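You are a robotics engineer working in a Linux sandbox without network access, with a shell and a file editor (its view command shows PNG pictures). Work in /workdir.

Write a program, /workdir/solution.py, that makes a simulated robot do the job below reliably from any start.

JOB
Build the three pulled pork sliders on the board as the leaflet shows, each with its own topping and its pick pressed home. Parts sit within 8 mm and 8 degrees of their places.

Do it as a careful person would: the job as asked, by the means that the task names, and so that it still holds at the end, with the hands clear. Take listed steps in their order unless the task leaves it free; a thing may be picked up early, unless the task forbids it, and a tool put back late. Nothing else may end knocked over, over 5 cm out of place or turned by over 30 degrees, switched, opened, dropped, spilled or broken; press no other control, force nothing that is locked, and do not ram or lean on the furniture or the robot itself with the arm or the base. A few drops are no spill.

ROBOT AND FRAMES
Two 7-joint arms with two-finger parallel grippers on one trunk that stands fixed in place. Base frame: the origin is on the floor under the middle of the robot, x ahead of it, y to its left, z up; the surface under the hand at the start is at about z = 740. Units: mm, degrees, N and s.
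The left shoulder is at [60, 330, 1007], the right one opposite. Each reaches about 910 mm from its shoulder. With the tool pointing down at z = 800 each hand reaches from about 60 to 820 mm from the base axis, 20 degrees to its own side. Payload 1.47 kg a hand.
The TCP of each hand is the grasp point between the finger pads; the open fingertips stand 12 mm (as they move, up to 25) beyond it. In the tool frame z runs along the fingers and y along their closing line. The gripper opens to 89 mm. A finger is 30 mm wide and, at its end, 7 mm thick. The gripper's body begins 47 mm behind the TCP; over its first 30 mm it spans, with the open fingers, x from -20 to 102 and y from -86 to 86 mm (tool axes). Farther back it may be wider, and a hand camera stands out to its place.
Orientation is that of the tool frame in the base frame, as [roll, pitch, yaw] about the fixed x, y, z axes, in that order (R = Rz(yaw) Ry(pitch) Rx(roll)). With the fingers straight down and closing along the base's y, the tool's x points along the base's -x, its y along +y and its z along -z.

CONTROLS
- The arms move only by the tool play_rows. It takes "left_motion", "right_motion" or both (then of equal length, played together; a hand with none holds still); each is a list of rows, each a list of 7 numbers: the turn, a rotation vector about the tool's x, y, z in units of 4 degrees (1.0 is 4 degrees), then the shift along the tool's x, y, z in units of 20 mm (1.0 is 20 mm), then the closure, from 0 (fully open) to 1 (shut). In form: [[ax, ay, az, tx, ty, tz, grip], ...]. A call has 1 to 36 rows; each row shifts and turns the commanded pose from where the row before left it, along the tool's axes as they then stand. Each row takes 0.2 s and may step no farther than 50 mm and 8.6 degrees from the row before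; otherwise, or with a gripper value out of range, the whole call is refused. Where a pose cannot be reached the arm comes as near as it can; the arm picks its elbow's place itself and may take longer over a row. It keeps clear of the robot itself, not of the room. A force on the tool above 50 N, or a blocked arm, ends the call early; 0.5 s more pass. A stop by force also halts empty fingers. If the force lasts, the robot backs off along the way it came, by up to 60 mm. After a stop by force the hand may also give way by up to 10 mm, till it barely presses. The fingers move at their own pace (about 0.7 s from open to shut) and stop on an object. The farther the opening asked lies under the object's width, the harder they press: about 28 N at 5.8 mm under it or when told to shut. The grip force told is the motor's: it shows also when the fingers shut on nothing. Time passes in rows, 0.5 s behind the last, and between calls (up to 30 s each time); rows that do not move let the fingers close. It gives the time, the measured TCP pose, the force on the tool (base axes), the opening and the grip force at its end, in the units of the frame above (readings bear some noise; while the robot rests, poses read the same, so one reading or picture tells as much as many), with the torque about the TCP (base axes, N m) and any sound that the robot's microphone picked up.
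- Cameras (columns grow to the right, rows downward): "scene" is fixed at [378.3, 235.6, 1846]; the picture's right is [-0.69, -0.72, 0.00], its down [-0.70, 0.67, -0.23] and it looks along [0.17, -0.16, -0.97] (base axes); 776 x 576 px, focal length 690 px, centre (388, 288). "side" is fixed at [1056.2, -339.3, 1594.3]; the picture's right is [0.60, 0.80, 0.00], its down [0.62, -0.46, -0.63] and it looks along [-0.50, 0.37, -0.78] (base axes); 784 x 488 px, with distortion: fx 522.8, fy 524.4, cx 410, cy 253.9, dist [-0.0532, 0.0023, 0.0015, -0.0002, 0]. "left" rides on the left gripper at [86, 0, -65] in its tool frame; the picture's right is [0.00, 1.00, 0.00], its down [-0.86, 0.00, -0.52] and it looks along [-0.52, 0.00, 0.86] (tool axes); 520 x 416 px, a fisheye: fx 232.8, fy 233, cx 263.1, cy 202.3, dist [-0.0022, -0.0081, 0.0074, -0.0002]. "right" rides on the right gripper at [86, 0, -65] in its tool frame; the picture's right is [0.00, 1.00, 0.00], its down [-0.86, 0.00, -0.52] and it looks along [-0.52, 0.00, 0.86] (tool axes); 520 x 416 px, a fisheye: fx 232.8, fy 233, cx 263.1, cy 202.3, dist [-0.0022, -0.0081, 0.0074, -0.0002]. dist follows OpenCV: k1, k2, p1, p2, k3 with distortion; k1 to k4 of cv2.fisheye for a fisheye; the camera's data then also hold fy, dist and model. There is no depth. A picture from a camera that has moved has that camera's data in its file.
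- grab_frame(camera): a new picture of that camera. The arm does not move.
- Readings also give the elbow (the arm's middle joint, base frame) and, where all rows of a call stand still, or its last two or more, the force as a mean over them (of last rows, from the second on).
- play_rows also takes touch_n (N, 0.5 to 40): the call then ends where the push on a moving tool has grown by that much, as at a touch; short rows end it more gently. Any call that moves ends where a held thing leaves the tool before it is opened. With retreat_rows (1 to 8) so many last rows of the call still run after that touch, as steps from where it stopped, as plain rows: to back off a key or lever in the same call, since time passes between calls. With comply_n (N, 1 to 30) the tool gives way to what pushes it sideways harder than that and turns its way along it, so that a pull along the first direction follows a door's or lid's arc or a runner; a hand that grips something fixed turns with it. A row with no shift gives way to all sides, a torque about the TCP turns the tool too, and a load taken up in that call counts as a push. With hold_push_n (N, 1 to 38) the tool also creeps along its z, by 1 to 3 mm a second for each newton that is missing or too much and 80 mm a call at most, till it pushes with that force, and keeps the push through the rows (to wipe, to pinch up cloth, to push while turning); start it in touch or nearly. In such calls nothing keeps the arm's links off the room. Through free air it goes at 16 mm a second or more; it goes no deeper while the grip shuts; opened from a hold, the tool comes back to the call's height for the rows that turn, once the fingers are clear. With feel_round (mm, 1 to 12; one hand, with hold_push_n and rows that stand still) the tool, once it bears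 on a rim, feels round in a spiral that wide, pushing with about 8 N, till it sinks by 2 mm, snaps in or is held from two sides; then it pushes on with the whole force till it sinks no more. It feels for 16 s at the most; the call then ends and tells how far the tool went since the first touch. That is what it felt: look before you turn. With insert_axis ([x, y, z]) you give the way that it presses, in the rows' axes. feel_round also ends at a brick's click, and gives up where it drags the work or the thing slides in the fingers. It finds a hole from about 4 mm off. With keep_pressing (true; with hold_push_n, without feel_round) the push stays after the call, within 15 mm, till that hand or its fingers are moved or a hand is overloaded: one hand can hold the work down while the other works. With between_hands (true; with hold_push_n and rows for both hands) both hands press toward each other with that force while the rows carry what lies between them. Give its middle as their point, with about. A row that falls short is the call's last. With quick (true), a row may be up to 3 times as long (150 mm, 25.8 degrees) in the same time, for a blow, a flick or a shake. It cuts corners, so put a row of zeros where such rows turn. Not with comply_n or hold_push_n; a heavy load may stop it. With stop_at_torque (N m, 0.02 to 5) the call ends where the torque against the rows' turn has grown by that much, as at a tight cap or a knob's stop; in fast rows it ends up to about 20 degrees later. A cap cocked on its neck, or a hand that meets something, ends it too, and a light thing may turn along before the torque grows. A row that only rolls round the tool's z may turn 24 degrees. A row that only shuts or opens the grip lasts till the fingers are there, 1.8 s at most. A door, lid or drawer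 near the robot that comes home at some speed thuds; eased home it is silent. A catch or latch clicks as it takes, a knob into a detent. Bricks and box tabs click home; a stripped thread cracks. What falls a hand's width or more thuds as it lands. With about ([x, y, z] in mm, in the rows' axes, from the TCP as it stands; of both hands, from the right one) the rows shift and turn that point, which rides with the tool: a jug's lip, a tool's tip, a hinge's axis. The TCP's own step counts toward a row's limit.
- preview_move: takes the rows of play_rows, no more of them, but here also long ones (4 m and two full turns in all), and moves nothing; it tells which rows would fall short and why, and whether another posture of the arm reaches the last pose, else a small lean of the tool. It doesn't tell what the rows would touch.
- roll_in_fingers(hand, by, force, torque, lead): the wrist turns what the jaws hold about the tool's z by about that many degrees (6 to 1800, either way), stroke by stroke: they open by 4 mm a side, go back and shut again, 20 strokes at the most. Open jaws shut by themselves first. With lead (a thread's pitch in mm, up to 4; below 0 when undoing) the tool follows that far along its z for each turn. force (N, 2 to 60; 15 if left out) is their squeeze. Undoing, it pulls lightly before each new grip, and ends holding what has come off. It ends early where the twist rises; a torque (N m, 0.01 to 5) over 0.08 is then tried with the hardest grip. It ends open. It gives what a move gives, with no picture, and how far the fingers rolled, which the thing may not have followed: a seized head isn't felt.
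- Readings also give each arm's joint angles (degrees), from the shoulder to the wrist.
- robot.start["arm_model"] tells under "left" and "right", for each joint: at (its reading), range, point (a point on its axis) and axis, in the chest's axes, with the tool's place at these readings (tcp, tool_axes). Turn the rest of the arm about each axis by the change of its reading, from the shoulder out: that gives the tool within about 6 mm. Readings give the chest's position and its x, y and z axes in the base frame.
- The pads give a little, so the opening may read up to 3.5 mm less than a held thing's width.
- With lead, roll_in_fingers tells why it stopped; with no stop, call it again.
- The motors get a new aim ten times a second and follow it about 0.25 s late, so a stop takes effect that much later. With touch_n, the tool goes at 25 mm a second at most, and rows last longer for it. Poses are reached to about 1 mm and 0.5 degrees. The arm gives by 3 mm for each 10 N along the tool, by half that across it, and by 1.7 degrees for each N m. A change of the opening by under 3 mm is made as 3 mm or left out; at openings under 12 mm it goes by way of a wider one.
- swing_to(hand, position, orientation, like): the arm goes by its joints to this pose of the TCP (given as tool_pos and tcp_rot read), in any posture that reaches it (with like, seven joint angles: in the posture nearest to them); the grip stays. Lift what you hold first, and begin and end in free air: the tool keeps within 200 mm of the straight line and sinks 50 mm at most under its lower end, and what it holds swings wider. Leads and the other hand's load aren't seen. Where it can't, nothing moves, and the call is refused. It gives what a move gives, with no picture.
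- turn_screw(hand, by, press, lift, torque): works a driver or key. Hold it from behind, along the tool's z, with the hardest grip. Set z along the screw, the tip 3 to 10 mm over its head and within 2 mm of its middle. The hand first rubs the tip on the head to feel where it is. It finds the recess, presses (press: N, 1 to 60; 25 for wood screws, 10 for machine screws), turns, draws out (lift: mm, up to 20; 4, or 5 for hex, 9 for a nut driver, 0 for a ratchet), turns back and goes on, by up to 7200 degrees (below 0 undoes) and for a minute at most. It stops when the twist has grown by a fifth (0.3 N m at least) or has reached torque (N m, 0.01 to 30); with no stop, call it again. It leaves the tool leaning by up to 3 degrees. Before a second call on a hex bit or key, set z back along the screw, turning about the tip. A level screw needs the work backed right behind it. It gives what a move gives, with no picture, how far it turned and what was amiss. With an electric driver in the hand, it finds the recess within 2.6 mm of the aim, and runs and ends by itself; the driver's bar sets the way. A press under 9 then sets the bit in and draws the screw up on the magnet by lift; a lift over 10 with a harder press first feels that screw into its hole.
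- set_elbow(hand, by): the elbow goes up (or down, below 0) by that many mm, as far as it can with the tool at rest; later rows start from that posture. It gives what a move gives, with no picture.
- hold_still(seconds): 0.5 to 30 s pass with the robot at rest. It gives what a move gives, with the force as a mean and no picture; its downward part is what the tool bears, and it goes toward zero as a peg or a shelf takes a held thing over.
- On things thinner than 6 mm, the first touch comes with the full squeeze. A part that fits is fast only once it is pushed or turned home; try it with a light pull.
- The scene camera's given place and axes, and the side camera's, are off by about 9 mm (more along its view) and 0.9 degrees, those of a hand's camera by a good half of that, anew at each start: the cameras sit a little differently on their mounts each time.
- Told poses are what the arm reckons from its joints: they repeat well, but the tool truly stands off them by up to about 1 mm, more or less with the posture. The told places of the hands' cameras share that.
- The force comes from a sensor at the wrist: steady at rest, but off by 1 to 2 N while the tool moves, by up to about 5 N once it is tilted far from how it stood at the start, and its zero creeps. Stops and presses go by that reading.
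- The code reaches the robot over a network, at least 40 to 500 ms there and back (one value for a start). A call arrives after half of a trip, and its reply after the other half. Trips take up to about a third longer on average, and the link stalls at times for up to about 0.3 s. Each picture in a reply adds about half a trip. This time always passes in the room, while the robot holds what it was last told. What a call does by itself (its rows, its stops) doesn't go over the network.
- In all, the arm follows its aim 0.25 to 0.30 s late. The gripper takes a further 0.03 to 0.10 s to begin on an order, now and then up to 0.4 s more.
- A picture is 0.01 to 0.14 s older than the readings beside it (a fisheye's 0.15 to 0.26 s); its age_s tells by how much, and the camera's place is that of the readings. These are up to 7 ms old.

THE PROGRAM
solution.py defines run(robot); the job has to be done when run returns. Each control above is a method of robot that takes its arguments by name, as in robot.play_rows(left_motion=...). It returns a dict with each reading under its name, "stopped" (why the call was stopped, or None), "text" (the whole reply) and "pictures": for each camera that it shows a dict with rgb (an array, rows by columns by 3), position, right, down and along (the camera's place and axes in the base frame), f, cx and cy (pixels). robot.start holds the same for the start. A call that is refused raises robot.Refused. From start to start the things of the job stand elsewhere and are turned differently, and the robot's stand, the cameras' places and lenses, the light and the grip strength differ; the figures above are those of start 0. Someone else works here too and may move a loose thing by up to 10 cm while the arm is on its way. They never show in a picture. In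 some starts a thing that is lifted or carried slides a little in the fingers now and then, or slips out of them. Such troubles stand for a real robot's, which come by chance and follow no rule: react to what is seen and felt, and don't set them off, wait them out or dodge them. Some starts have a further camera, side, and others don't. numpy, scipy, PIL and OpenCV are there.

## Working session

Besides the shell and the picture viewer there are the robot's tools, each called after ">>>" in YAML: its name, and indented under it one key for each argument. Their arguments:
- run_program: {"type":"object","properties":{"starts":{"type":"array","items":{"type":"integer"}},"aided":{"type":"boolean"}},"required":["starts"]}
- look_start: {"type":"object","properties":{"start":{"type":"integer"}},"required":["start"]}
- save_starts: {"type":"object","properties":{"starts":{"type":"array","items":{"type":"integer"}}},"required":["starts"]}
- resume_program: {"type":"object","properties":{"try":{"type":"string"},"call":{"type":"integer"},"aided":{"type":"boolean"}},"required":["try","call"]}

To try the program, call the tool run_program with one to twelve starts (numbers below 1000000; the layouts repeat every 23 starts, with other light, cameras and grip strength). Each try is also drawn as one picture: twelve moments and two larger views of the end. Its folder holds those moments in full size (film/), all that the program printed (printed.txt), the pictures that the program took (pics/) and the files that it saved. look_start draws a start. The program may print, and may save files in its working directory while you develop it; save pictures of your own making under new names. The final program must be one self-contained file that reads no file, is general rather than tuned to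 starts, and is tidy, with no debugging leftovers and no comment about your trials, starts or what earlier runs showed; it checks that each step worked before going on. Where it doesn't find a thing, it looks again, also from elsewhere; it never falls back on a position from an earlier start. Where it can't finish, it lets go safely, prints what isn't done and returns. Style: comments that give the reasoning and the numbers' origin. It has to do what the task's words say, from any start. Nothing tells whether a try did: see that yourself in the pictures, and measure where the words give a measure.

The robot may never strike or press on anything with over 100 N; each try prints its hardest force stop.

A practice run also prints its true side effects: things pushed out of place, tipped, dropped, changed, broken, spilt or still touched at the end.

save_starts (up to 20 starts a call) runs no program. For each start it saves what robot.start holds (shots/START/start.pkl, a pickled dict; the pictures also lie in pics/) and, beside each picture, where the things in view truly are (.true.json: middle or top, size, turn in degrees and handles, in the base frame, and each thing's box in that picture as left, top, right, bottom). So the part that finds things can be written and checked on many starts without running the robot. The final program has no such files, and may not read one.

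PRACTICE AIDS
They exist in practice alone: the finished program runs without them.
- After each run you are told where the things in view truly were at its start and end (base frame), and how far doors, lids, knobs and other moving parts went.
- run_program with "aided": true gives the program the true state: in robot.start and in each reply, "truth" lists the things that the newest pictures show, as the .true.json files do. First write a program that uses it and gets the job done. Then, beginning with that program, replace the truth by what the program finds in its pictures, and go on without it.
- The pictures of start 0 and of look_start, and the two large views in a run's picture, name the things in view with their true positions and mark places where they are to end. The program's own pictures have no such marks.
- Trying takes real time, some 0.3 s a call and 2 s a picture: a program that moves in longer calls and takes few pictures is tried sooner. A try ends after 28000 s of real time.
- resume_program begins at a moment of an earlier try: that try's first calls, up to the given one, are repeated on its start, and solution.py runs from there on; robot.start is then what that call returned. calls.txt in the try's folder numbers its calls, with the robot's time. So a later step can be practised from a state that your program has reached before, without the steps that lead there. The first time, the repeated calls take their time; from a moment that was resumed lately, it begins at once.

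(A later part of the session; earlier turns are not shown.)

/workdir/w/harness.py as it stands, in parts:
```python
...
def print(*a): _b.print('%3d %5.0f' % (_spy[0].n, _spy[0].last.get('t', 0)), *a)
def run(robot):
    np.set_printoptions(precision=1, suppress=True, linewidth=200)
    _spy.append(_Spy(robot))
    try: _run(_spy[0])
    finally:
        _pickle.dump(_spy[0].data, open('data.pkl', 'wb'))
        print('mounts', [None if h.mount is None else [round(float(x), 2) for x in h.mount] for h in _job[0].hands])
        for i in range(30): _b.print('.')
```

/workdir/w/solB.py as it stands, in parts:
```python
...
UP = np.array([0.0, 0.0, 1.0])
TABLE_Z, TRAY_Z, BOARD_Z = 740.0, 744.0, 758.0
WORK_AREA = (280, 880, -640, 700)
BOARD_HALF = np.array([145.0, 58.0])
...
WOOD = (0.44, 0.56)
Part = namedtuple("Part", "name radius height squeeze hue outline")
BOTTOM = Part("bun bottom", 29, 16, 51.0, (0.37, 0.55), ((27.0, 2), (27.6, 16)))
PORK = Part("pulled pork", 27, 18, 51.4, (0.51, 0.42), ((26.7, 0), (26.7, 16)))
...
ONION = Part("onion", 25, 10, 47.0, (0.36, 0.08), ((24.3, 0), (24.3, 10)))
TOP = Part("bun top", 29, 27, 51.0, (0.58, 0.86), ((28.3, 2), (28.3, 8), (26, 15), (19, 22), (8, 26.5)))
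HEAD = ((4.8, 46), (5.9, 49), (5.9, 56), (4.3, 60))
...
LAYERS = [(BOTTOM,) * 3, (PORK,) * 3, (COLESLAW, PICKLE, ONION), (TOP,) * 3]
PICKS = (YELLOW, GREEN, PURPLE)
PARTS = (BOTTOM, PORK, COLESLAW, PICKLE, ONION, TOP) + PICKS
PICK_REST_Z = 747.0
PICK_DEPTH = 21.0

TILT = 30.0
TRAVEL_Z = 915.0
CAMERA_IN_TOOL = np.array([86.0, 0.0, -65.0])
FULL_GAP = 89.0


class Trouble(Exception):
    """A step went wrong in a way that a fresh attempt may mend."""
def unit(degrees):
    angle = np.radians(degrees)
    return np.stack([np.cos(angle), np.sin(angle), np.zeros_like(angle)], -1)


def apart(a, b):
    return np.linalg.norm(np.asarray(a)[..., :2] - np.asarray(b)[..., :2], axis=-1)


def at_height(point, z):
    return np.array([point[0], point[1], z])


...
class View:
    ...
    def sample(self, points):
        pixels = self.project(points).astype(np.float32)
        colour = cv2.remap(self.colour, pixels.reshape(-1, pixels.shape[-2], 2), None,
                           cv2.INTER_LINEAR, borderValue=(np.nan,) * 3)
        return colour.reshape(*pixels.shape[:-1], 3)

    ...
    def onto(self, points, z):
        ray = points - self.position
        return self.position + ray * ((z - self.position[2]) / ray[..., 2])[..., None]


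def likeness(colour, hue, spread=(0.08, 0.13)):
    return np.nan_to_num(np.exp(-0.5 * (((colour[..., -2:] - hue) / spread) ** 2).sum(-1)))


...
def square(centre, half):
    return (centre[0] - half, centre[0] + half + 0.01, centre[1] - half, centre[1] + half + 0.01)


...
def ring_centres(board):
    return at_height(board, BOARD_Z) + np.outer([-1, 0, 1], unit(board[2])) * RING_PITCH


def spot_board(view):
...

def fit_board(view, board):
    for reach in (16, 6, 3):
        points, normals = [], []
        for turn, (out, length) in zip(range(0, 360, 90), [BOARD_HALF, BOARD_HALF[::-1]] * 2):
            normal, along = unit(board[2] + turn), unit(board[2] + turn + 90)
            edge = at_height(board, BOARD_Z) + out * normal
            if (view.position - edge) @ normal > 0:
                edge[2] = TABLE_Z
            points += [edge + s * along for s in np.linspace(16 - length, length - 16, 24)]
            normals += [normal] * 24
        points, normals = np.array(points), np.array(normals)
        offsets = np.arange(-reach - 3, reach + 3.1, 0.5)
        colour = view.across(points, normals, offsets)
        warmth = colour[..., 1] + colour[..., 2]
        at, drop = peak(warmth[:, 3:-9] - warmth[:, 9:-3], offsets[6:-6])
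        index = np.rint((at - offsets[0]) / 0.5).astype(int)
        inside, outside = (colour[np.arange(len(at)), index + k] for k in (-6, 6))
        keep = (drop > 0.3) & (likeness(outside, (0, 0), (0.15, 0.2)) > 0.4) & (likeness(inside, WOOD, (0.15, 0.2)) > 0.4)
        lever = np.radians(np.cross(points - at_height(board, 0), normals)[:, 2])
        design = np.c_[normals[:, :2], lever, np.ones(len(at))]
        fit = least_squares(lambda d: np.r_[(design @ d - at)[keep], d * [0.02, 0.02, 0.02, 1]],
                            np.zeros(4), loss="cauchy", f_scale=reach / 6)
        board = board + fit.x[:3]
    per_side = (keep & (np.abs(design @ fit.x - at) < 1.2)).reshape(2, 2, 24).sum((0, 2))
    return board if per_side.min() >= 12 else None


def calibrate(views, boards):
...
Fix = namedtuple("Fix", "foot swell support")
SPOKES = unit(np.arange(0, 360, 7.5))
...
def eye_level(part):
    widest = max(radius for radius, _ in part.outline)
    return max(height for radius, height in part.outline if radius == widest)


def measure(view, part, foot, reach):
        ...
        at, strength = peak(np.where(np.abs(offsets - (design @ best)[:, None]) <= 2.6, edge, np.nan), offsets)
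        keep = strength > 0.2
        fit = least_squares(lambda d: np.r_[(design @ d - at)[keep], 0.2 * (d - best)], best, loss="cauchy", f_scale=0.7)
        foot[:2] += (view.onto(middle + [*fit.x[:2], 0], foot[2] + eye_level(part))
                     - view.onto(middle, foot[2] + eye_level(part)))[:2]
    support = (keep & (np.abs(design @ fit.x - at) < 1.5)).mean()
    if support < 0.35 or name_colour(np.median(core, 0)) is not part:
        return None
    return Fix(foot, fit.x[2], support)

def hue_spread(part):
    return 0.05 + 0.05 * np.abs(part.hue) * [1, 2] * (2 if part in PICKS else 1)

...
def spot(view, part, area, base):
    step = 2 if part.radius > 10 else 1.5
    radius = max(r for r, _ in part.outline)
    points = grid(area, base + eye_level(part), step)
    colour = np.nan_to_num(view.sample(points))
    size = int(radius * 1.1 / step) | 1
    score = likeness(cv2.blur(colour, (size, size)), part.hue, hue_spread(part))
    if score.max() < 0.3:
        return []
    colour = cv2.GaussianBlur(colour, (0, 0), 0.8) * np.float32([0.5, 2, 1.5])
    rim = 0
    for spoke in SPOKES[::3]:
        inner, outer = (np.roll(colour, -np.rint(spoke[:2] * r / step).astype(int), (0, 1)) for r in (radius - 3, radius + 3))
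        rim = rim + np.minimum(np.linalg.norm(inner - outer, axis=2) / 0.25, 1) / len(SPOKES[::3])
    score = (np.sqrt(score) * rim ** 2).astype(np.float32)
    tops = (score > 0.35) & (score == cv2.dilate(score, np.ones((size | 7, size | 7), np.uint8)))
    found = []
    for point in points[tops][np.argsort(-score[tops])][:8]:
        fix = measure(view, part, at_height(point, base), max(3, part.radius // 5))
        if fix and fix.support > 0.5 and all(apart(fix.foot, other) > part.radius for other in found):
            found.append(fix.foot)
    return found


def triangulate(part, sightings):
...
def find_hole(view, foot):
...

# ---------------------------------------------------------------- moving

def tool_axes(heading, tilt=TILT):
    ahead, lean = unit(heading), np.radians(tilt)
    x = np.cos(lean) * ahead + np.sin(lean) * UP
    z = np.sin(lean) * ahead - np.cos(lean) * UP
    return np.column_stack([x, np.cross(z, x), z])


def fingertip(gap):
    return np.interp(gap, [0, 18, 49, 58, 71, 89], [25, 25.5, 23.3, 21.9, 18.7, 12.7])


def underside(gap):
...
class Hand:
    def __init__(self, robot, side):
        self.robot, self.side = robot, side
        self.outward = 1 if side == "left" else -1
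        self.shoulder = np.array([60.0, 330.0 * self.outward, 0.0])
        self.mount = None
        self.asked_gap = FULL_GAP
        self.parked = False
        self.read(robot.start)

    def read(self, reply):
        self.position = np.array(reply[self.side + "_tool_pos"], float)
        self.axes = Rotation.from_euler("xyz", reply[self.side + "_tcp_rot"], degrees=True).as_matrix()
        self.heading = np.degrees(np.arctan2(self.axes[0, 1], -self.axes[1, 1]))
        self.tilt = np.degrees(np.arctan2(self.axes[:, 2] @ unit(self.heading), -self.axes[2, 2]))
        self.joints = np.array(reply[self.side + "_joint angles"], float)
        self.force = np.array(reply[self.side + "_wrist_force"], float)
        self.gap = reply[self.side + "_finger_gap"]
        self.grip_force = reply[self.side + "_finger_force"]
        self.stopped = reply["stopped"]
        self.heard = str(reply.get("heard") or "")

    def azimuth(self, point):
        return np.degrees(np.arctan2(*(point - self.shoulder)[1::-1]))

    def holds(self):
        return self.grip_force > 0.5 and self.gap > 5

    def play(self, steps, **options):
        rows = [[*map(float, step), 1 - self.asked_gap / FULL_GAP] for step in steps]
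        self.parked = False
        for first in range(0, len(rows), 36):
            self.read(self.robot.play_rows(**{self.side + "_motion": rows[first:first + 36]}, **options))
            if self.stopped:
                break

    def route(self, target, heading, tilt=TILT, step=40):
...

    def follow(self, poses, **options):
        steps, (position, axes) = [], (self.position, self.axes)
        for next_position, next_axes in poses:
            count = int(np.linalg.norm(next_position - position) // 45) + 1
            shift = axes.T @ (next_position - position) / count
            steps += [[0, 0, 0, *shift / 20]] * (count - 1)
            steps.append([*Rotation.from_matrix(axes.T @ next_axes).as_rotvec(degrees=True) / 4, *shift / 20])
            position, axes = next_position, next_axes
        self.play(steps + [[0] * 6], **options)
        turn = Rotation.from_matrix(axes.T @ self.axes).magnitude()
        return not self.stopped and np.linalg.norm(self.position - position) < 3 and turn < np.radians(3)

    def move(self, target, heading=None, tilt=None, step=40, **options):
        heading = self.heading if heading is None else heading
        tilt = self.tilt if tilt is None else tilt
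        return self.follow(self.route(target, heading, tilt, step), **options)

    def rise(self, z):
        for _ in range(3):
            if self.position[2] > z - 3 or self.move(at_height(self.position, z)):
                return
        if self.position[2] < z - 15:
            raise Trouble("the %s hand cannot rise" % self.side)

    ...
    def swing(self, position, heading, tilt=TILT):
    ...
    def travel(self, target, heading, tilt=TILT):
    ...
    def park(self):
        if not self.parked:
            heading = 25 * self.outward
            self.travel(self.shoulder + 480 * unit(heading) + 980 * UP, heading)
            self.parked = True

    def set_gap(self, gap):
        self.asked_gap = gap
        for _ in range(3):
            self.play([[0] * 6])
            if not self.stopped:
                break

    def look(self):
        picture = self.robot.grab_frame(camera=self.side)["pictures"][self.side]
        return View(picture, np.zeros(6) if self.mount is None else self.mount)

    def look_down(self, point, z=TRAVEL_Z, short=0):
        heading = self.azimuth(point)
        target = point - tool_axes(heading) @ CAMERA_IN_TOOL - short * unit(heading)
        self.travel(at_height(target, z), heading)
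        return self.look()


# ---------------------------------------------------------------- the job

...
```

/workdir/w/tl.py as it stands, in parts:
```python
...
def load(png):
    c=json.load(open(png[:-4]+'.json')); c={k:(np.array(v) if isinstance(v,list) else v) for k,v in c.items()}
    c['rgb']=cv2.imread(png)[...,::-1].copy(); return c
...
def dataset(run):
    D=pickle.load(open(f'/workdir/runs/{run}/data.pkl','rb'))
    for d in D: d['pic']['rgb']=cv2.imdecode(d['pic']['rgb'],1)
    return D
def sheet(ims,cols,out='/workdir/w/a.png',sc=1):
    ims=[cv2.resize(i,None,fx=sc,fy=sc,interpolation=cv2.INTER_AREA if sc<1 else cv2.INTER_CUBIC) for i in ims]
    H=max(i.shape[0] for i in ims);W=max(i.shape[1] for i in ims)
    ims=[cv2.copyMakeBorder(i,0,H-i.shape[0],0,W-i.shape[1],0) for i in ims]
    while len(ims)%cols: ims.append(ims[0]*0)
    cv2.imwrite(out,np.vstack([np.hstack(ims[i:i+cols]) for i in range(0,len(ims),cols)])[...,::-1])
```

```bash
cd /workdir; sed -i 's/BOARD_5/BOARD_HALF/' w/solB.py
python3 - <<'E'
s=open('/workdir/w/solB.py').read()
i=s.index('# ---------------------------------------------------------------- moving')
j=s.index('# ---------------------------------------------------------------- the job')
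see,mov=s[:i],s[i:j]
see=see.replace('''def fit_board(view, board):
    for reach in (16, 6, 3):''','''def fit_board(view, known):
    board = known
    for reach in (16, 6, 3):''').replace('''    return board if per_side.min() >= 12 else None
''','''    if per_side.min() >= 12:
        return board
    unmoved = per_side.max() >= 16 and apart(ring_centres(board), ring_centres(known)).max() < 4
    return known if unmoved else None
''').replace('''    return Fix(foot, fit.x[2], support)

def''','''    return Fix(foot, fit.x[2], support)


def''').replace('''for other in found):
            found.append(fix.foot)
''','''for other in found):
            found.append(fix.foot)
''')
a=mov.index('    def follow('); b=mov.index('    def move(')
mov=mov[:a]+'''    def steps(self, poses):
        position, axes = self.position, self.axes
        for next_position, next_axes in poses:
            turn = Rotation.from_matrix(axes.T @ next_axes).as_rotvec(degrees=True)
            shift = next_position - position
            count = int(max(np.linalg.norm(shift) / 45, np.linalg.norm(turn) / 8)) + 1
            for _ in range(count):
                yield [*turn / count / 4, *axes.T @ shift / count / 20]
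                axes = axes @ Rotation.from_rotvec(turn / count, degrees=True).as_matrix()
            position = next_position
        yield STILL

    def follow(self, poses, **options):
        for _ in range(4):
            self.play(self.steps(poses), **options)
            if "left the tool" not in self.stopped or not self.holds():
                break
            poses = poses[np.argmin([np.linalg.norm(position - self.position) for position, _ in poses]):]
        position, axes = poses[-1]
        turn = Rotation.from_matrix(axes.T @ self.axes).magnitude()
        return not self.stopped and np.linalg.norm(self.position - position) < 3 and turn < np.radians(3)

'''+mov[b:]
mov=mov.replace('''        self.stopped = reply["stopped"]
        self.heard = str(reply.get("heard") or "")
''','''        self.stopped = reply["stopped"] or ""
        self.heard += str(reply.get("heard") or "")
''').replace('''        self.parked = False
        self.read(robot.start)''','''        self.parked = False
        self.load = None
        self.heard = ""
        self.read(robot.start)''').replace('''            self.play([[0] * 6])
''','''            self.play([STILL] * 2)
''')
see=see.replace("FULL_GAP = 89.0\n","FULL_GAP = 89.0\nSTILL = [0] * 6\n")
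open('/workdir/w/p1.py','w').write(see)
open('/workdir/w/p2.py','w').write(mov)
E
cat > w/p3.py <<'E'
# ---------------------------------------------------------------- the job

Load = namedtuple("Load", "part held source heading")


class Job:
    def __init__(self, robot):
        self.robot = robot
        self.hands = [Hand(robot, "left"), Hand(robot, "right")]
        self.board = None
        self.stacks = [[], [], []]
        self.loose = []
        self.stray = None
        self.blocked = []

    def site(self, index, layers=None):
        level = BOARD_Z + sum(part.height for part in self.stacks[index][:layers] if part not in PICKS)
        return at_height(ring_centres(self.board)[index], level)

    def take_hand(self, *points):
        def strain(hand):
            reach = apart(np.array(points), hand.shoulder)
            return max(reach.max() - 770, 380 - reach.min(), 0), reach[0]
        hand = min(self.hands, key=strain)
        self.clear_for(hand)
        return hand

    def clear_for(self, hand):
        for other in self.hands:
            if other is not hand:
                other.park()

    def surveys(self):
        self.clear_for(None)
        yield View(self.robot.grab_frame(camera="scene")["pictures"]["scene"])
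        for x, y in ((540, 0), (560, -260), (560, 300), (700, 0), (660, -450), (660, 500), (420, 80), (480, -520), (480, 560)):
            point = np.array([x, y, TABLE_Z])
            yield self.take_hand(point).look_down(point, 990)

    # -- board

    def track_board(self, view):
        board = fit_board(view, self.board)
        if board is None:
            board = spot_board(view)
            board = None if board is None else fit_board(view, board)
        if board is None:
            raise Trouble("the board is not seen")
        board[2] = self.board[2] + (board[2] - self.board[2] + 90) % 180 - 90
        self.board = board
        return board

    def find_board(self):
        for view in self.surveys():
            board = spot_board(view)
            if board is None:
                continue
            self.board = board - [0, 0, 180]
            if not self.loose:
                self.note(view, PARTS, WORK_AREA)
            try:
                for hand in self.hands[::-1]:
                    self.calibrate_hand(hand)
                return
            except Trouble as trouble:
                print("looking again:", trouble)
        raise Trouble("the board was not found")

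    def calibrate_hand(self, hand):
        self.clear_for(hand)
        hand.mount = None
        views, boards = [], []
        self.track_board(hand.look_down(at_height(self.board, BOARD_Z), 960, 20))
        for ring, turn, tilt, distance in ((0, 0, TILT, 200), (2, 0, TILT, 200), (1, 0, 50, 230), (1, -40, TILT, 250), (1, 40, TILT, 250)):
            point = ring_centres(self.board)[ring]
            heading = hand.azimuth(point) + turn
            camera = point - distance * tool_axes(heading, tilt - TILT)[:, 2] - 20 * unit(heading)
            target = camera - tool_axes(heading, tilt) @ CAMERA_IN_TOOL
            if hand.swing(target, heading, tilt) if turn else hand.move(target, heading, tilt):
                views.append(hand.look())
                boards.append(self.track_board(views[-1]))
        if len(views) < 3:
            raise Trouble("too few views of the board")
        hand.mount, self.board = calibrate(views, boards)
        hand.rise(980)
        hand.swing(at_height(hand.position, 980), hand.azimuth(hand.position))

    def look_at_site(self, hand, index):
        for z in (TRAVEL_Z, TRAVEL_Z, 990, 990):
            aim = self.site(index)
            view = hand.look_down(aim, z, 10)
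            try:
                self.track_board(view)
            except Trouble:
                continue
            if apart(aim, self.site(index)) < 25:
                return view
        raise Trouble("the board is not seen")

    def see_layer(self, view, index, layer, reach):
        part = self.stacks[index][layer]
        if part in PICKS:
            bun = self.see_layer(view, index, layer - 1, reach)
            return bun and measure(view, part, bun.foot + (TOP.height - PICK_DEPTH) * UP, 4)
        return measure(view, part, self.site(index, layer), reach)

    def inspect(self, hand, index):
        view = self.look_at_site(hand, index)
        stack = self.stacks[index]
        sound = len(stack)
        for layer in reversed(range(len(stack))):
            fix = self.see_layer(view, index, layer, 10)
            if fix:
                print("  inspect", index, stack[layer].name, (fix.foot - self.site(index))[:2].round(1), "swell %.1f support %.2f" % fix[1:])  # DBG
                askew = apart(fix.foot, self.site(index)) > ALLOWED and layer < len(LAYERS)
                sound = layer if askew else layer + 1
                break
        else:
            if likeness(view.sample(self.site(index, 0) + 15 * SPOKES), WOOD, (0.12, 0.2)).mean() > 0.4:
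                sound = 0
        if sound < len(stack):
            self.stray = stack[sound], self.site(index)
            del stack[sound:]
            raise Trouble("the %s of slider %d is not in its place" % (self.stray[0].name, index + 1))

    # -- loose parts

    def note(self, view, parts, area, levels=(TRAY_Z,)):
        for part in parts:
            built = [self.site(i) for i in range(3) if part in self.stacks[i]]
            for level in levels:
                for foot in spot(view, part, area, level + (PICK_REST_Z - TRAY_Z) * (part in PICKS)):
                    seen_at = foot + eye_level(part) * UP
                    if all(apart(view.onto(seen_at, z), site) > 25 for site in built for z in (BOARD_Z + 16, site[2], site[2] + 35)):
                        self.forget(part, foot)
                        self.loose.append((part, foot))

    def forget(self, part, foot):
        self.loose = [(kind, other) for kind, other in self.loose if kind is not part or apart(other, foot) > 40]

    def take_nearest(self, part, point, within=np.inf):
        feet = [foot for kind, foot in self.loose if kind is part and apart(foot, point) < within]
        if not feet:
            return None
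        foot = min(feet, key=lambda foot: apart(foot, point))
        self.forget(part, foot)
        return foot

    def candidates(self, part, near):
        if self.stray and self.stray[0] is part:
            guess, self.stray = self.stray[1], None
            yield guess
        views = self.surveys()
        for _ in range(12):
            while (foot := self.take_nearest(part, near)) is None:
                view = next(views, None)
                if view is None:
                    return
                self.note(view, [part], WORK_AREA, LEVELS[1::-1])
            yield foot

    def obstacles(self, but=None):
        things = [(*foot[:2], part.radius, foot[2] + part.height) for part, foot in self.loose]
        for index, stack in enumerate(self.stacks):
            site = self.site(index)
            if stack and (but is None or apart(site, but) > 30):
                things.append((*site[:2], BOTTOM.radius, site[2]))
                if stack[-1] in PICKS:
                    things.append((*site[:2], 9, site[2] + stack[-1].height - PICK_DEPTH))
        return np.array(things).reshape(-1, 4)

    def grasp_pose(self, part, foot, heading):
        corner = foot + (39 if part in PICKS else 1.5) * UP - (4 if part in PICKS else 3) * unit(heading)
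        return corner - tool_axes(heading) @ [-15, 0, fingertip(max(part.squeeze, 14))]

    def opening(self, part):
        return 2 * part.radius + (20 if part in PICKS else 14)

    def choose_heading(self, hand, part, foot):
        things = self.obstacles(foot)

        def merit(turn):
            heading = hand.azimuth(foot) + turn
            points = self.grasp_pose(part, foot, heading) + underside(self.opening(part)) @ tool_axes(heading).T
            room = np.maximum(apart(points[:, None], things) - things[:, 2], points[:, None, 2] - things[:, 3])
            tried = sum(apart(foot, place) < 20 and abs(heading - other) < 20 for place, other in self.blocked)
            return room.min(initial=6) - abs(turn) / 30 - 8 * tried
        return hand.azimuth(foot) + max(range(-75, 76, 15), key=merit)

    def ground(self, view, part, foot):
        for index in range(3):
            if apart(foot, self.site(index)) < BOTTOM.radius:
                return self.site(index)[2] - PICK_DEPTH * (part in PICKS)
        if (np.abs(unit(self.board[2] + np.array([0, 90])) @ (foot - at_height(self.board, 0))) < BOARD_HALF).all():
            return BOARD_Z
        if part in PICKS:
            return PICK_REST_Z
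        around = view.sample(at_height(foot, TABLE_Z) + (part.radius + 8) * SPOKES)
        return TABLE_Z if likeness(around, (0, 0)).mean() > 0.4 else TRAY_Z

    def sight(self, hand, part, guess):
        for _ in range(3):
            above = hand.look_down(guess, short=20)
            self.note(above, PARTS, square(guess, 170))
            foot = self.take_nearest(part, guess, 30)
            if foot is None:
                self.note(above, [part], square(guess, 170), LEVELS[:0:-1])
                foot = self.take_nearest(part, guess, 150)
            if foot is None:
                return None
            moved, guess = apart(foot, guess) > 30, foot
            if moved:
                continue
            fix = measure(above, part, foot, 3)
            if fix and part not in PICKS and abs(fix.swell) > 1:
                rim = foot + eye_level(part) * UP
                foot = foot + (above.position - rim) * fix.swell / (part.radius + fix.swell)
            heading = self.choose_heading(hand, part, foot)
            hover = self.grasp_pose(part, foot, heading) + (32 if part in PICKS else part.height + 22) * UP
            hand.travel(at_height(hover, TRAVEL_Z), heading)
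            if not hand.move(hover):
                raise Trouble("the hand does not get over the " + part.name)
            close = hand.look()
            fix = measure(close, part, foot, max(4, part.radius // 4))
            if fix is None:
                continue
            point, miss = triangulate(part, [(above, foot), (close, fix.foot)])
            level = self.ground(above, part, point)
            print("  found", part.name, point.round(1), "on", level, "miss %.1f swell %.1f support %.2f" % (miss, fix.swell, fix.support))  # DBG
            if miss < 2.5 and point[2] > TABLE_Z - 10:
                level = level if abs(point[2] - level) < 7 else point[2]
                rim = eye_level(part) * UP
                return close.onto(fix.foot + rim, level + rim[2]) - rim, heading
        return None

    def fetch(self, part, site):
        for guess in self.candidates(part, site):
            hand = self.take_hand(guess, site)
            hand.asked_gap = self.opening(part)
            sighting = self.sight(hand, part, guess)
            if sighting:
                self.grasp(hand, part, *sighting)
                return hand
        raise Trouble("no %s is found" % part.name)

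    def grasp(self, hand, part, foot, heading):
        self.stray = part, foot
        if not hand.move(self.grasp_pose(part, foot, heading), heading, TILT, step=4, touch_n=4):
            self.blocked.append((foot, heading))
            raise Trouble("the fingers met something beside the " + part.name)
        hand.set_gap(part.squeeze)
        print("  grip", hand.gap, hand.grip_force, hand.force)  # DBG
        if not hand.holds():
            raise Trouble("the fingers missed the " + part.name)
        self.stray = None
        hand.load = Load(part, hand.axes.T @ (foot - hand.position), foot, heading)

    def check_load(self, hand, arrived=True):
        if not hand.holds():
            raise Trouble("the %s slipped out of the fingers" % hand.load.part.name)
        if not arrived:
            raise Trouble("the %s did not get to its place" % hand.load.part.name)

    def carry(self, hand, foot, heading):
        part, held = hand.load[:2]
        things = self.obstacles()
        shape = np.vstack([underside(hand.gap), held + part.radius * SPOKES[::4] @ hand.axes])
        target = foot - tool_axes(heading) @ held
        height = max(hand.position[2] + 25, target[2], 783 - (hand.axes @ held)[2])
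        poses = [(hand.position, hand.axes)] + hand.route(at_height(target, hand.position[2]), heading, step=25)
        heights = []
        for position, axes in poses:
            points = at_height(position, 0) + shape @ axes.T
            near = apart(points[:, None], things) < things[:, 2] + 25
            height = (things[:, 3] + 10 - points[:, None, 2])[near].max(initial=height)
            heights.append(height)
        heights = heights[1:] + heights[-1:]
        self.check_load(hand, hand.follow([(at_height(position, z), axes) for (position, axes), z in zip(poses, heights)]))

    def present(self, hand, index):
        part = hand.load.part
        for checked in (False, True):
            heading = self.choose_heading(hand, part, self.site(index) - PICK_DEPTH * (part in PICKS) * UP)
            self.carry(hand, self.site(index) + 12 * UP - (35 if part in PICKS else 62) * unit(heading), heading)
            view = hand.look()
            board = fit_board(view, self.board)
            if board is not None:
                self.board = board
                below = self.see_layer(view, index, -1, 8) if self.stacks[index] else None
                print("  below", below and ((below.foot - self.site(index))[:2].round(1), round(below.swell, 1), round(below.support, 2)))  # DBG
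                if not self.stacks[index] or below and apart(below.foot, self.site(index)) < ALLOWED + 1:
                    break
            if not checked:
                print("  site in doubt", board)  # DBG
                self.inspect(hand, index)
                self.check_load(hand)
        return view

    def lower(self, hand, foot):
        target = foot - hand.axes @ hand.load.held
        self.check_load(hand, hand.move(at_height(target, hand.position[2]), step=25))
        self.check_load(hand, hand.move(target + 10 * UP, step=15))
        hand.move(target + 1.5 * UP, step=2, touch_n=4)
        self.release(hand)

    def release(self, hand):
        hand.set_gap(self.opening(hand.load.part) - 2)
        hand.load = None

    def seat(self, part, index):
        hand = self.fetch(part, self.site(index))
        view = self.present(hand, index)
        reckoned = hand.position + hand.axes @ hand.load.held
        fix = measure(view, part, reckoned, 9)
        print("  held", fix and ((fix.foot - reckoned) @ tool_axes(hand.heading, 0), round(fix.swell, 1), round(fix.support, 2)), hand.gap, hand.grip_force)  # DBG
        if fix and apart(fix.foot, reckoned) > 3:
            hand.load = hand.load._replace(held=hand.axes.T @ (fix.foot - hand.position))
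        self.lower(hand, self.site(index))
        self.stacks[index].append(part)
        self.inspect(hand, index)

    def pin(self, part, index):
        hand = self.fetch(part, self.site(index))
        self.check_load(hand, hand.move(hand.position + 26 * UP, step=6))
        view = self.present(hand, index)
        bun = self.see_layer(view, index, -1, 8)
        hole = bun and find_hole(view, bun.foot)
        if hole is None:
            raise Trouble("the bun's hole is not seen")
        held, heading = hand.load.held * [1, 0, 1], hand.heading
        for ahead, aside in ((0, 0), (3, 0), (-3, 0), (0, 3), (0, -3), (6, 0), (-6, 0)):
            target = hole + ahead * unit(heading) + aside * unit(heading + 90) - hand.axes @ held
            self.check_load(hand, hand.move(at_height(target, hand.position[2]), step=20))
            hand.move(target + 8 * UP, step=10)
            hand.move(target - 8 * UP, step=1, touch_n=2.5)
            print("  poke", hole.round(1), ahead, aside, (target - hand.position).round(1), hand.force)  # DBG
            if target[2] - hand.position[2] > 6:
                break
            hand.move(hand.position + 6 * UP)
        else:
            raise Trouble("the %s does not find the hole" % part.name)
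        hand.heard, rest = "", hand.force[2]
        hand.move(target - (PICK_DEPTH - 3) * UP, step=2, touch_n=4)
        while not hand.heard and hand.force[2] - rest < 16 and target[2] - hand.position[2] < PICK_DEPTH + 10:
            depth = hand.position[2]
            hand.play([*hand.steps([(at_height(target, depth - 1.5), hand.axes)]), STILL])
            if hand.position[2] > depth - 0.1 and hand.force[2] - rest < 2:
                break
        print("  pressed", hand.heard, hand.force, rest, (target - hand.position).round(1))  # DBG
        home = bool(hand.heard)
        self.release(hand)
        if not home:
            self.stray = part, hole
            raise Trouble("the %s did not snap home" % part.name)
        self.stacks[index].append(part)
        self.inspect(hand, index)

    def let_go(self):
        for hand in self.hands:
            if hand.load and hand.holds():
                part, _, source, heading = hand.load
                self.loose.append((part, source))
                try:
                    self.carry(hand, source + 30 * UP, heading)
                    self.lower(hand, source)
                except Trouble:
                    hand.move(hand.position - 200 * UP, step=4, touch_n=3) if hand.holds() else None
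            if hand.load:
                self.stray = hand.load.part, hand.position + hand.axes @ hand.load.held
                self.release(hand)
            if not hand.parked:
                if hand.asked_gap < hand.gap + 5 and hand.position[2] < TRAVEL_Z - 10:
                    hand.set_gap(min(hand.gap + 14, FULL_GAP))
                hand.rise(TRAVEL_Z)

    def missing(self):
        order = np.argsort(-ring_centres(self.board)[:, 0]) if self.board is not None else range(3)
        return [(parts[index], index) for layer, parts in enumerate(LAYERS + [PICKS])
                for index in order if len(self.stacks[index]) <= layer]

    def inspect_all(self):
        for index in range(3):
            self.inspect(self.take_hand(self.site(index)), index)

    def build(self):
        for hand in self.hands:
            heading = 25 * hand.outward
            hand.swing(hand.shoulder + 480 * unit(heading) + 1000 * UP, heading)
        self.find_board()
        setbacks = []
        while True:
            step = next(iter(self.missing()), None)
            try:
                if step is None:
                    return self.inspect_all()
                (self.pin if step[0] in PICKS else self.seat)(*step)
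            except Trouble as trouble:
                print("Setback:", trouble)
                self.let_go()
                setbacks.append(step)
                if setbacks.count(step) >= 5:
                    raise


def run(robot):
    job = Job(robot)
    try:
        job.build()
    except Trouble as trouble:
        print("Stopped because %s." % trouble)
        print("Not done:", ", ".join("%s on slider %d" % (part.name, index + 1) for part, index in job.missing()))
    job.clear_for(None)
E
python3 - <<'E'
s=open('/workdir/w/p1.py').read()
s=s.replace("PICK_DEPTH = 21.0\n","PICK_DEPTH = 21.0\nLEVELS = (TRAY_Z, 764.0, 785.0, 805.0)\nALLOWED = 4.5\n").replace('29, 16, 51.0','29, 16, 50.0').replace('29, 27, 51.0','29, 27, 50.0')
open('/workdir/w/p1.py','w').write(s)
E
cat > mk.sh <<'E'
#!/bin/bash
# ./mk.sh -> development build with harness;  ./mk.sh final -> clean file
cd /workdir; cat w/p1.py w/p2.py w/p3.py > w/sol.py
if [ "$1" = final ]; then grep -v '# DBG$' w/sol.py > solution.py; else cat w/sol.py w/harness.py > solution.py; fi
python3 -m py_compile solution.py && python3 -m pyflakes solution.py 2>/dev/null
E
./mk.sh; python3 --version
```

```text
Python 3.13.15
```

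>>> run_program:
  starts: [4,1,3]
  aided: true

```text
start 4: the program ran to its end; ended at 579 s after 331 calls; force stops 0; side effects: none; picture: runs/012_start4/film.png
truly, at the start (base frame, mm): slider board middle [615.0, 73.0, 749.0], turned -169.0 degrees; bun bottom middle [552.0, 430.0, 752.0], turned -92.0 degrees; pulled pork portion middle [711.0, -147.0, 753.0], turned -75.0 degrees; coleslaw portion middle [527.0, -235.0, 749.0], turned -72.0 degrees; bun top middle [646.0, 426.0, 757.0], turned -92.0 degrees; bun bottom middle [549.0, 345.0, 752.0], turned -92.0 degrees; pulled pork portion middle [733.0, -229.0, 753.0], turned -75.0 degrees; pickle slice middle [551.0, -309.0, 749.0], turned -72.0 degrees; bun top middle [643.0, 342.0, 757.0], turned -92.0 degrees; bun bottom middle [546.0, 260.0, 752.0], turned -92.0 degrees; pulled pork portion middle [755.0, -311.0, 753.0], turned -75.0 degrees; onion slice middle [503.0, -160.0, 749.0], turned -72.0 degrees; bun top middle [640.0, 257.0, 757.0], turned -92.0 degrees; yellow pick middle [803.0, 5.0, 777.0], turned -90.0 degrees; green pick middle [802.0, -40.0, 777.0], turned -90.0 degrees; purple pick middle [803.0, 50.0, 777.0], turned -90.0 degrees
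truly, at the end (base frame, mm): slider board middle [615.0, 73.0, 749.0], turned -169.0 degrees; bun bottom middle [528.0, 55.0, 766.0], turned -133.0 degrees; pulled pork portion middle [700.0, 90.0, 783.0], turned -57.0 degrees; coleslaw portion middle [701.0, 89.0, 797.0], turned -50.0 degrees; bun top middle [530.0, 55.0, 815.0], turned -132.0 degrees; bun bottom middle [613.0, 71.0, 766.0], turned -119.0 degrees; pulled pork portion middle [615.0, 72.0, 783.0], turned -47.0 degrees; pickle slice middle [616.0, 74.0, 796.0], turned -39.0 degrees; bun top middle [616.0, 75.0, 814.0], turned -121.0 degrees; bun bottom middle [701.0, 90.0, 766.0], turned -88.0 degrees; pulled pork portion middle [530.0, 54.0, 783.0], turned -38.0 degrees; onion slice middle [529.0, 55.0, 797.0], turned -54.0 degrees; bun top middle [704.0, 89.0, 815.0], turned -101.0 degrees; yellow pick middle [704.0, 89.0, 838.0], turned -73.0 degrees; green pick middle [616.0, 75.0, 836.0], turned -76.0 degrees; purple pick middle [530.0, 55.0, 838.0], turned -70.0 degrees
0.0 support 1.00
230   399   grip 50.4 2.6 [ 0.5 -0.3  1.1]
232   404    ~ held bun top [475.0, 86.0, 827.0] tilt 0 pic 61
232   404   below (array([ 0.2, -0.1]), np.float64(0.2), np.float64(1.0))
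232   404   held (array([2.3, 0.3, 0. ]), np.float64(-2.0), np.float64(0.75)) 50.4 2.5
239   414    ~ AT bun top [529.0, 54.0, 815.0] tilt 0 pic 62
239   414   inspect 2 bun top [ 0.3 -2.1] swell -0.3 support 1.00
244   421   found yellow pick [801.3   5.7 748.6] on 747.0 miss 0.1 swell 0.1 support 1.00
246   426   grip 14.1 27.8 [ 0.2 -0.6  0.3]
249   431    ~ held yellow pick [669.0, 103.0, 871.0] tilt 1 pic 65
249   431   below (array([ 0.3, -1.3]), np.float64(-0.3), np.float64(1.0))
252   438   poke [701.7  90.1 829. ] 0 0 [0.7 0.5 7.9] [ 0.3 -0.5  0.3]
262   454    >> heard: snap
262   454   pressed snap [ 0.5 -0.5 10.6] 0.3 [-0.1  0.1 22.3]
267   460    ~ AT yellow pick [704.0, 89.0, 838.0] tilt 0 pic 66
267   460   inspect 0 yellow pick [ 2.4 -2. ] swell 0.7 support 1.00
273   473   found green pick [804.1 -40.2 749.6] on 747.0 miss 0.0 swell 0.2 support 1.00
275   478   grip 14.1 27.7 [-1.7 -0.8 -0.6]
278   484    ~ held green pick [585.0, 53.0, 871.0] tilt 1 pic 69
278   484   below (array([-0.9,  2.6]), np.float64(-0.2), np.float64(0.98))
281   492   poke [616.5  75.3 829. ] 0 0 [ 0.  -0.5  7.4] [-1.7 -0.6 -0.5]
292   508    >> heard: snap
292   508   pressed snap [-2.  -0.3 11.1] -0.5 [-0.2  0.1 23.6]
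297   515    ~ AT green pick [616.0, 75.0, 836.0] tilt 0 pic 70
297   515   inspect 1 green pick [0.  2.1] swell -0.1 support 1.00
303   530   found purple pick [801.8  51.1 745.9] on 747.0 miss 0.2 swell 0.6 support 1.00
305   535   grip 14.1 27.8 [ 0.2 -0.6  0.7]
308   541    ~ held purple pick [502.0, 72.0, 908.0] tilt 1 pic 73
308   541   below (array([-0.2, -1.7]), np.float64(-0.4), np.float64(1.0))
311   549   poke [528.6  55.4 829. ] 0 0 [ 0.7 -0.   7.6] [ 0.4 -0.6  0.6]
319   562    >> heard: snap
319   562   pressed snap [ 0.5 -0.9 10.9] 0.6 [-0.1  0.3 22.3]
324   568    ~ AT purple pick [530.0, 55.0, 838.0] tilt 0 pic 74
324   568   inspect 2 purple pick [ 0.8 -0.8] swell 0.4 support 1.00
326   570   inspect 0 yellow pick [ 2.4 -1.9] swell 0.7 support 1.00
328   573   inspect 1 green pick [0.6 1.9] swell 0.0 support 1.00
330   575   inspect 2 purple pick [ 0.9 -0.8] swell 0.4 support 1.00
331   579 mounts [[-0.13, -1.65, 3.87, 0.62, 0.52, -0.47], [-1.68, 2.67, -4.1, 0.01, 0.06, -0.32]]
.
.
.
.
.
.
.
.
.
.
.
.
.
.
.
.
.
.
.
.
.
.
.
.
.
.
.
.
.
.

start 1: the program ran to its end; ended at 520 s after 334 calls; force stops 0; side effects: none; picture: runs/012_start1/film.png
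truly, at the start (base frame, mm): slider board middle [443.0, 39.0, 749.0], turned 40.0 degrees; bun bottom middle [552.0, 430.0, 752.0], turned -73.0 degrees; pulled pork portion middle [692.0, -129.0, 753.0], turned -74.0 degrees; coleslaw portion middle [526.0, -270.0, 749.0], turned -90.0 degrees; bun top middle [642.0, 457.0, 757.0], turned -73.0 degrees; bun bottom middle [577.0, 348.0, 752.0], turned -73.0 degrees; pulled pork portion middle [715.0, -210.0, 753.0], turned -74.0 degrees; pickle slice middle [526.0, -348.0, 749.0], turned -90.0 degrees; bun top middle [667.0, 376.0, 757.0], turned -73.0 degrees; bun bottom middle [602.0, 267.0, 752.0], turned -73.0 degrees; pulled pork portion middle [739.0, -292.0, 753.0], turned -74.0 degrees; onion slice middle [526.0, -192.0, 749.0], turned -90.0 degrees; bun top middle [692.0, 294.0, 757.0], turned -73.0 degrees; yellow pick middle [693.0, 78.0, 777.0], turned -61.0 degrees; green pick middle [714.0, 38.0, 777.0], turned -61.0 degrees; purple pick middle [671.0, 117.0, 777.0], turned -61.0 degrees
truly, at the end (base frame, mm): slider board middle [443.0, 39.0, 749.0], turned 40.0 degrees; bun bottom middle [375.0, -18.0, 766.0], turned -132.0 degrees; pulled pork portion middle [509.0, 94.0, 783.0], turned -48.0 degrees; coleslaw portion middle [510.0, 95.0, 797.0], turned -54.0 degrees; bun top middle [376.0, -19.0, 815.0], turned -131.0 degrees; bun bottom middle [442.0, 39.0, 766.0], turned -99.0 degrees; pulled pork portion middle [442.0, 39.0, 783.0], turned -41.0 degrees; pickle slice middle [445.0, 39.0, 796.0], turned -42.0 degrees; bun top middle [441.0, 39.0, 814.0], turned -130.0 degrees; bun bottom middle [509.0, 95.0, 766.0], turned -92.0 degrees; pulled pork portion middle [375.0, -18.0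, 783.0], turned -34.0 degrees; onion slice middle [376.0, -19.0, 797.0], turned -62.0 degrees; bun top middle [511.0, 93.0, 815.0], turned -66.0 degrees; yellow pick middle [511.0, 93.0, 838.0], turned -68.0 degrees; green pick middle [441.0, 39.0, 837.0], turned -75.0 degrees; purple pick middle [376.0, -19.0, 838.0], turned -90.0 degrees
 1.00
239   375   grip 50.8 2.8 [ 0.1 -0.2  1.3]
241   381    ~ held bun top [334.0, 29.0, 854.0] tilt 0 pic 61
241   381   below (array([ 1. , -0.9]), np.float64(0.4), np.float64(1.0))
241   381   held (array([2.4, 0.9, 0. ]), np.float64(-2.2), np.float64(0.77)) 50.8 2.7
248   390    ~ AT bun top [375.0, -17.0, 815.0] tilt 0 pic 62
248   390   inspect 2 bun top [-0.8 -0.7] swell -0.6 support 0.92
253   396   found yellow pick [693.3  76.2 749. ] on 747.0 miss 0.3 swell -0.0 support 1.00
255   401   grip 14.1 27.7 [ 0.2 -0.3  0.9]
258   406    ~ held yellow pick [479.0, 112.0, 871.0] tilt 1 pic 65
258   406   below (array([-1.1, -2. ]), np.float64(-0.3), np.float64(0.98))
261   412   poke [511.4  93.  829. ] 0 0 [ 0.2 -0.8  7.7] [-0.2 -0.5  0.8]
269   423    >> heard: snap
269   423   pressed snap [ 0.2 -0.3 10.4] 0.8 [-0.5  0.2 22.1]
274   428    ~ AT yellow pick [511.0, 93.0, 838.0] tilt 0 pic 66
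274   428   inspect 0 yellow pick [ 1.2 -3.1] swell 0.5 support 1.00
279   433   found green pick [715.2  37.2 749.3] on 747.0 miss 0.1 swell -0.0 support 1.00
281   437   grip 14.1 28.5 [-0.2 -0.3  0.9]
284   443    ~ held green pick [415.0, 61.0, 871.0] tilt 1 pic 69
284   443   below (array([-2.3,  0.8]), np.float64(-0.4), np.float64(0.96))
287   450   poke [442.1  39.  829. ] 0 0 [-0.5 -0.2  7.5] [-0.1 -0.4  1. ]
296   461    >> heard: snap
296   461   pressed snap [-0.6  0.1 12.5] 1.0 [-0.4  0.6 23.2]
301   467    ~ AT green pick [441.0, 39.0, 837.0] tilt 0 pic 70
301   467   inspect 1 green pick [-1.5  0.2] swell -0.2 support 1.00
306   472   found purple pick [671.4 116.5 746.2] on 747.0 miss 0.4 swell 0.3 support 1.00
308   476   grip 13.6 27.9 [ 0.2 -0.5  0.9]
311   483    ~ held purple pick [352.0, 7.0, 909.0] tilt 1 pic 73
311   483   below (array([-0.9, -0.3]), np.float64(-0.7), np.float64(0.98))
314   490   poke [375.8 -18.7 829. ] 0 0 [-0.  -0.2  8. ] [ 0.  -0.2  0.7]
321   499    >> heard: snap
321   499   pressed snap [ 0.   0.  10.1] 0.7 [-0.   0.6 22. ]
326   504    ~ AT purple pick [376.0, -19.0, 838.0] tilt 0 pic 74
326   504   inspect 2 purple pick [ 0.6 -1.8] swell 0.1 support 1.00
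328   507   inspect 0 yellow pick [ 0.9 -3.3] swell 0.5 support 1.00
330   508   inspect 1 green pick [-1.5  0.2] swell -0.2 support 1.00
333   516   inspect 2 purple pick [-0.3 -0.8] swell 0.3 support 1.00
334   520 mounts [[0.91, 1.81, -3.64, 0.39, 0.21, 0.0], [-1.92, -2.16, 2.77, -0.03, -0.87, 0.35]]
.
.
.
.
.
.
.
.
.
.
.
.
.
.
.
.
.
.
.
.
.
.
.
.
.
.
.
.
.
.

start 3: the program ran to its end; ended at 466 s after 297 calls; force stops 0; side effects: none; picture: runs/012_start3/film.png
truly, at the start (base frame, mm): slider board middle [521.0, -33.0, 749.0], turned -31.0 degrees; bun bottom middle [590.0, 417.0, 752.0], turned -105.0 degrees; pulled pork portion middle [736.0, -242.0, 753.0], turned -91.0 degrees; coleslaw portion middle [591.0, -305.0, 749.0], turned -95.0 degrees; bun top middle [680.0, 393.0, 757.0], turned -105.0 degrees; bun bottom middle [568.0, 335.0, 752.0], turned -105.0 degrees; pulled pork portion middle [735.0, -327.0, 753.0], turned -91.0 degrees; pickle slice middle [585.0, -382.0, 749.0], turned -95.0 degrees; bun top middle [658.0, 311.0, 757.0], turned -105.0 degrees; bun bottom middle [545.0, 253.0, 752.0], turned -105.0 degrees; pulled pork portion middle [734.0, -412.0, 753.0], turned -91.0 degrees; onion slice middle [597.0, -227.0, 749.0], turned -95.0 degrees; bun top middle [636.0, 229.0, 757.0], turned -105.0 degrees; yellow pick middle [778.0, 17.0, 777.0], turned -87.0 degrees; green pick middle [781.0, -28.0, 777.0], turned -87.0 degrees; purple pick middle [776.0, 62.0, 777.0], turned -87.0 degrees
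truly, at the end (base frame, mm): slider board middle [521.0, -33.0, 749.0], turned -31.0 degrees; bun bottom middle [446.0, 9.0, 766.0], turned -156.0 degrees; pulled pork portion middle [597.0, -80.0, 783.0], turned -74.0 degrees; coleslaw portion middle [591.0, -305.0, 749.0], turned -95.0 degrees; bun top middle [680.0, 393.0, 757.0], turned -105.0 degrees; bun bottom middle [519.0, -34.0, 766.0], turned -143.0 degrees; pulled pork portion middle [520.0, -32.0, 783.0], turned -58.0 degrees; pickle slice middle [449.0, -102.0, 745.0], turned -1.0 degrees; bun top middle [658.0, 310.0, 757.0], turned -105.0 degrees; bun bottom middle [595.0, -78.0, 766.0], turned -136.0 degrees; pulled pork portion middle [446.0, 13.0, 783.0], turned -18.0 degrees; onion slice middle [595.0, -75.0, 797.0], turned -80.0 degrees; bun top middle [636.0, 228.0, 757.0], turned -105.0 degrees; yellow pick middle [778.0, 17.0, 777.0], turned -87.0 degrees; green pick middle [781.0, -28.0, 777.0], turned -87.0 degrees; purple pick middle [776.0, 62.0, 777.0], turned -87.0 degrees
8)) 52.7 3.5
133   204    ~ AT pulled pork portion [520.0, -32.0, 783.0] tilt 0 pic 34
133   204   inspect 1 pulled pork [-0.4  2.2] swell 0.4 support 0.81
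138   210   found pulled pork [ 732.8 -412.9  743. ] on 744.0 miss 0.8 swell -0.5 support 0.94
140   214   grip 52.7 2.9 [ 0.2 -0.6  0.7]
141   216    >> stopped in row 8 (right hand): the held thing left the tool; the commanded pose is now the measured one
141   216 Setback: the pulled pork slipped out of the fingers
146   221    ~ AT pulled pork portion [696.0, -312.0, 758.0] tilt 11 pic 37
151   226   found pulled pork [ 695.6 -311.6  750.1] on 744.0 miss 0.1 swell 0.9 support 0.98
153   231   grip 52.7 2.1 [-0.1 -0.6  0.5]
155   236    ~ held pulled pork portion [400.0, -28.0, 815.0] tilt 11 pic 40
155   236   below (array([ 1.5, -3. ]), np.float64(-0.7), np.float64(0.98))
155   236   held (array([0.4, 0.5, 0. ]), np.float64(0.7), np.float64(0.81)) 52.7 2.4
162   244    ~ AT pulled pork portion [446.0, 13.0, 783.0] tilt 0 pic 41
162   244   inspect 0 pulled pork [2.4 1.7] swell 0.1 support 0.81
167   250   found onion [ 596.6 -226.4  743.7] on 744.0 miss 0.3 swell -0.2 support 1.00
169   254   grip 47.9 3.1 [-0.3 -0.1  0.1]
171   256    ~ held onion slice [539.0, -102.0, 810.0] tilt 1 pic 44
171   256   below (array([ 0. , -2.2]), np.float64(0.2), np.float64(0.96))
171   256   held (array([-0.5, -0.3,  0. ]), np.float64(-1.2), np.float64(0.92)) 47.9 3.1
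178   264    ~ AT onion slice [595.0, -75.0, 797.0] tilt 0 pic 45
178   264   inspect 2 onion [-0.9  3.1] swell 0.3 support 0.92
183   270   found pickle [ 583.9 -382.2  744.6] on 744.0 miss 0.2 swell 1.4 support 1.00
185   273   grip 42.5 2.2 [-0.3 -0.1  1. ]
186   278    >> stopped in row 18 (right hand): the held thing left the tool; the commanded pose is now the measured one
186   278 Setback: the pickle slipped out of the fingers
191   283    ~ AT pickle slice [449.0, -102.0, 745.0] tilt 180 pic 48
218   331 Setback: no pickle is found
244   375 Setback: no pickle is found
270   421 Setback: no pickle is found
296   464 Setback: no pickle is found
296   464 Stopped because no pickle is found.
296   464 Not done: pickle on slider 2, coleslaw on slider 1, bun top on slider 3, bun top on slider 2, bun top on slider 1, purple pick on slider 3, green pick on slider 2, yellow pick on slider 1
297   466 mounts [[2.77, -1.38, -1.26, -0.27, 0.3, -0.51], [-2.36, -3.06, 0.73, -0.04, 0.27, -0.38]]
.
.
.
.
.
.
.
.
.
.
.
.
.
.
.
.
.
.
.
.
.
.
.
.
.
.
.
.
.
.
```

```bash
cd /workdir; sed -i "s/        for i in range(30): _b.print('.')/        _b.print(' ' * 4000 + '.')/" w/harness.py; cat > w/show.py <<'E'
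import sys; sys.path.insert(0,'/workdir/w')
from tl import *
D=dataset(sys.argv[1]); idx=[int(a) for a in sys.argv[2:]]
for i in idx: print(i,D[i]['tag'],D[i]['n'])
sheet([D[i]['pic']['rgb'] for i in idx],min(len(idx),3 if len(idx)>4 else 2))
E
python3 w/show.py 012_start3 37 46 47 48; sed -n '138,142p;184,190p' runs/012_start3/calls.txt | cut -c1-400
```

```text
37 ['look', 'look_down', 'sight', 'fetch'] 146
46 ['look', 'look_down', 'sight', 'fetch'] 180
47 ['look', 'sight', 'fetch', 'seat'] 183
48 ['look', 'look_down', 'sight', 'fetch'] 191
138 210.0 s grab_frame
139 213.1 s play_rows
140 214.3 s play_rows
141 216.3 s play_rows
142 217.6 s play_rows
184 271.9 s play_rows
185 273.3 s play_rows
186 277.6 s play_rows
187 278.8 s play_rows
188 280.0 s play_rows
189 281.5 s play_rows
190 282.7 s play_rows
```

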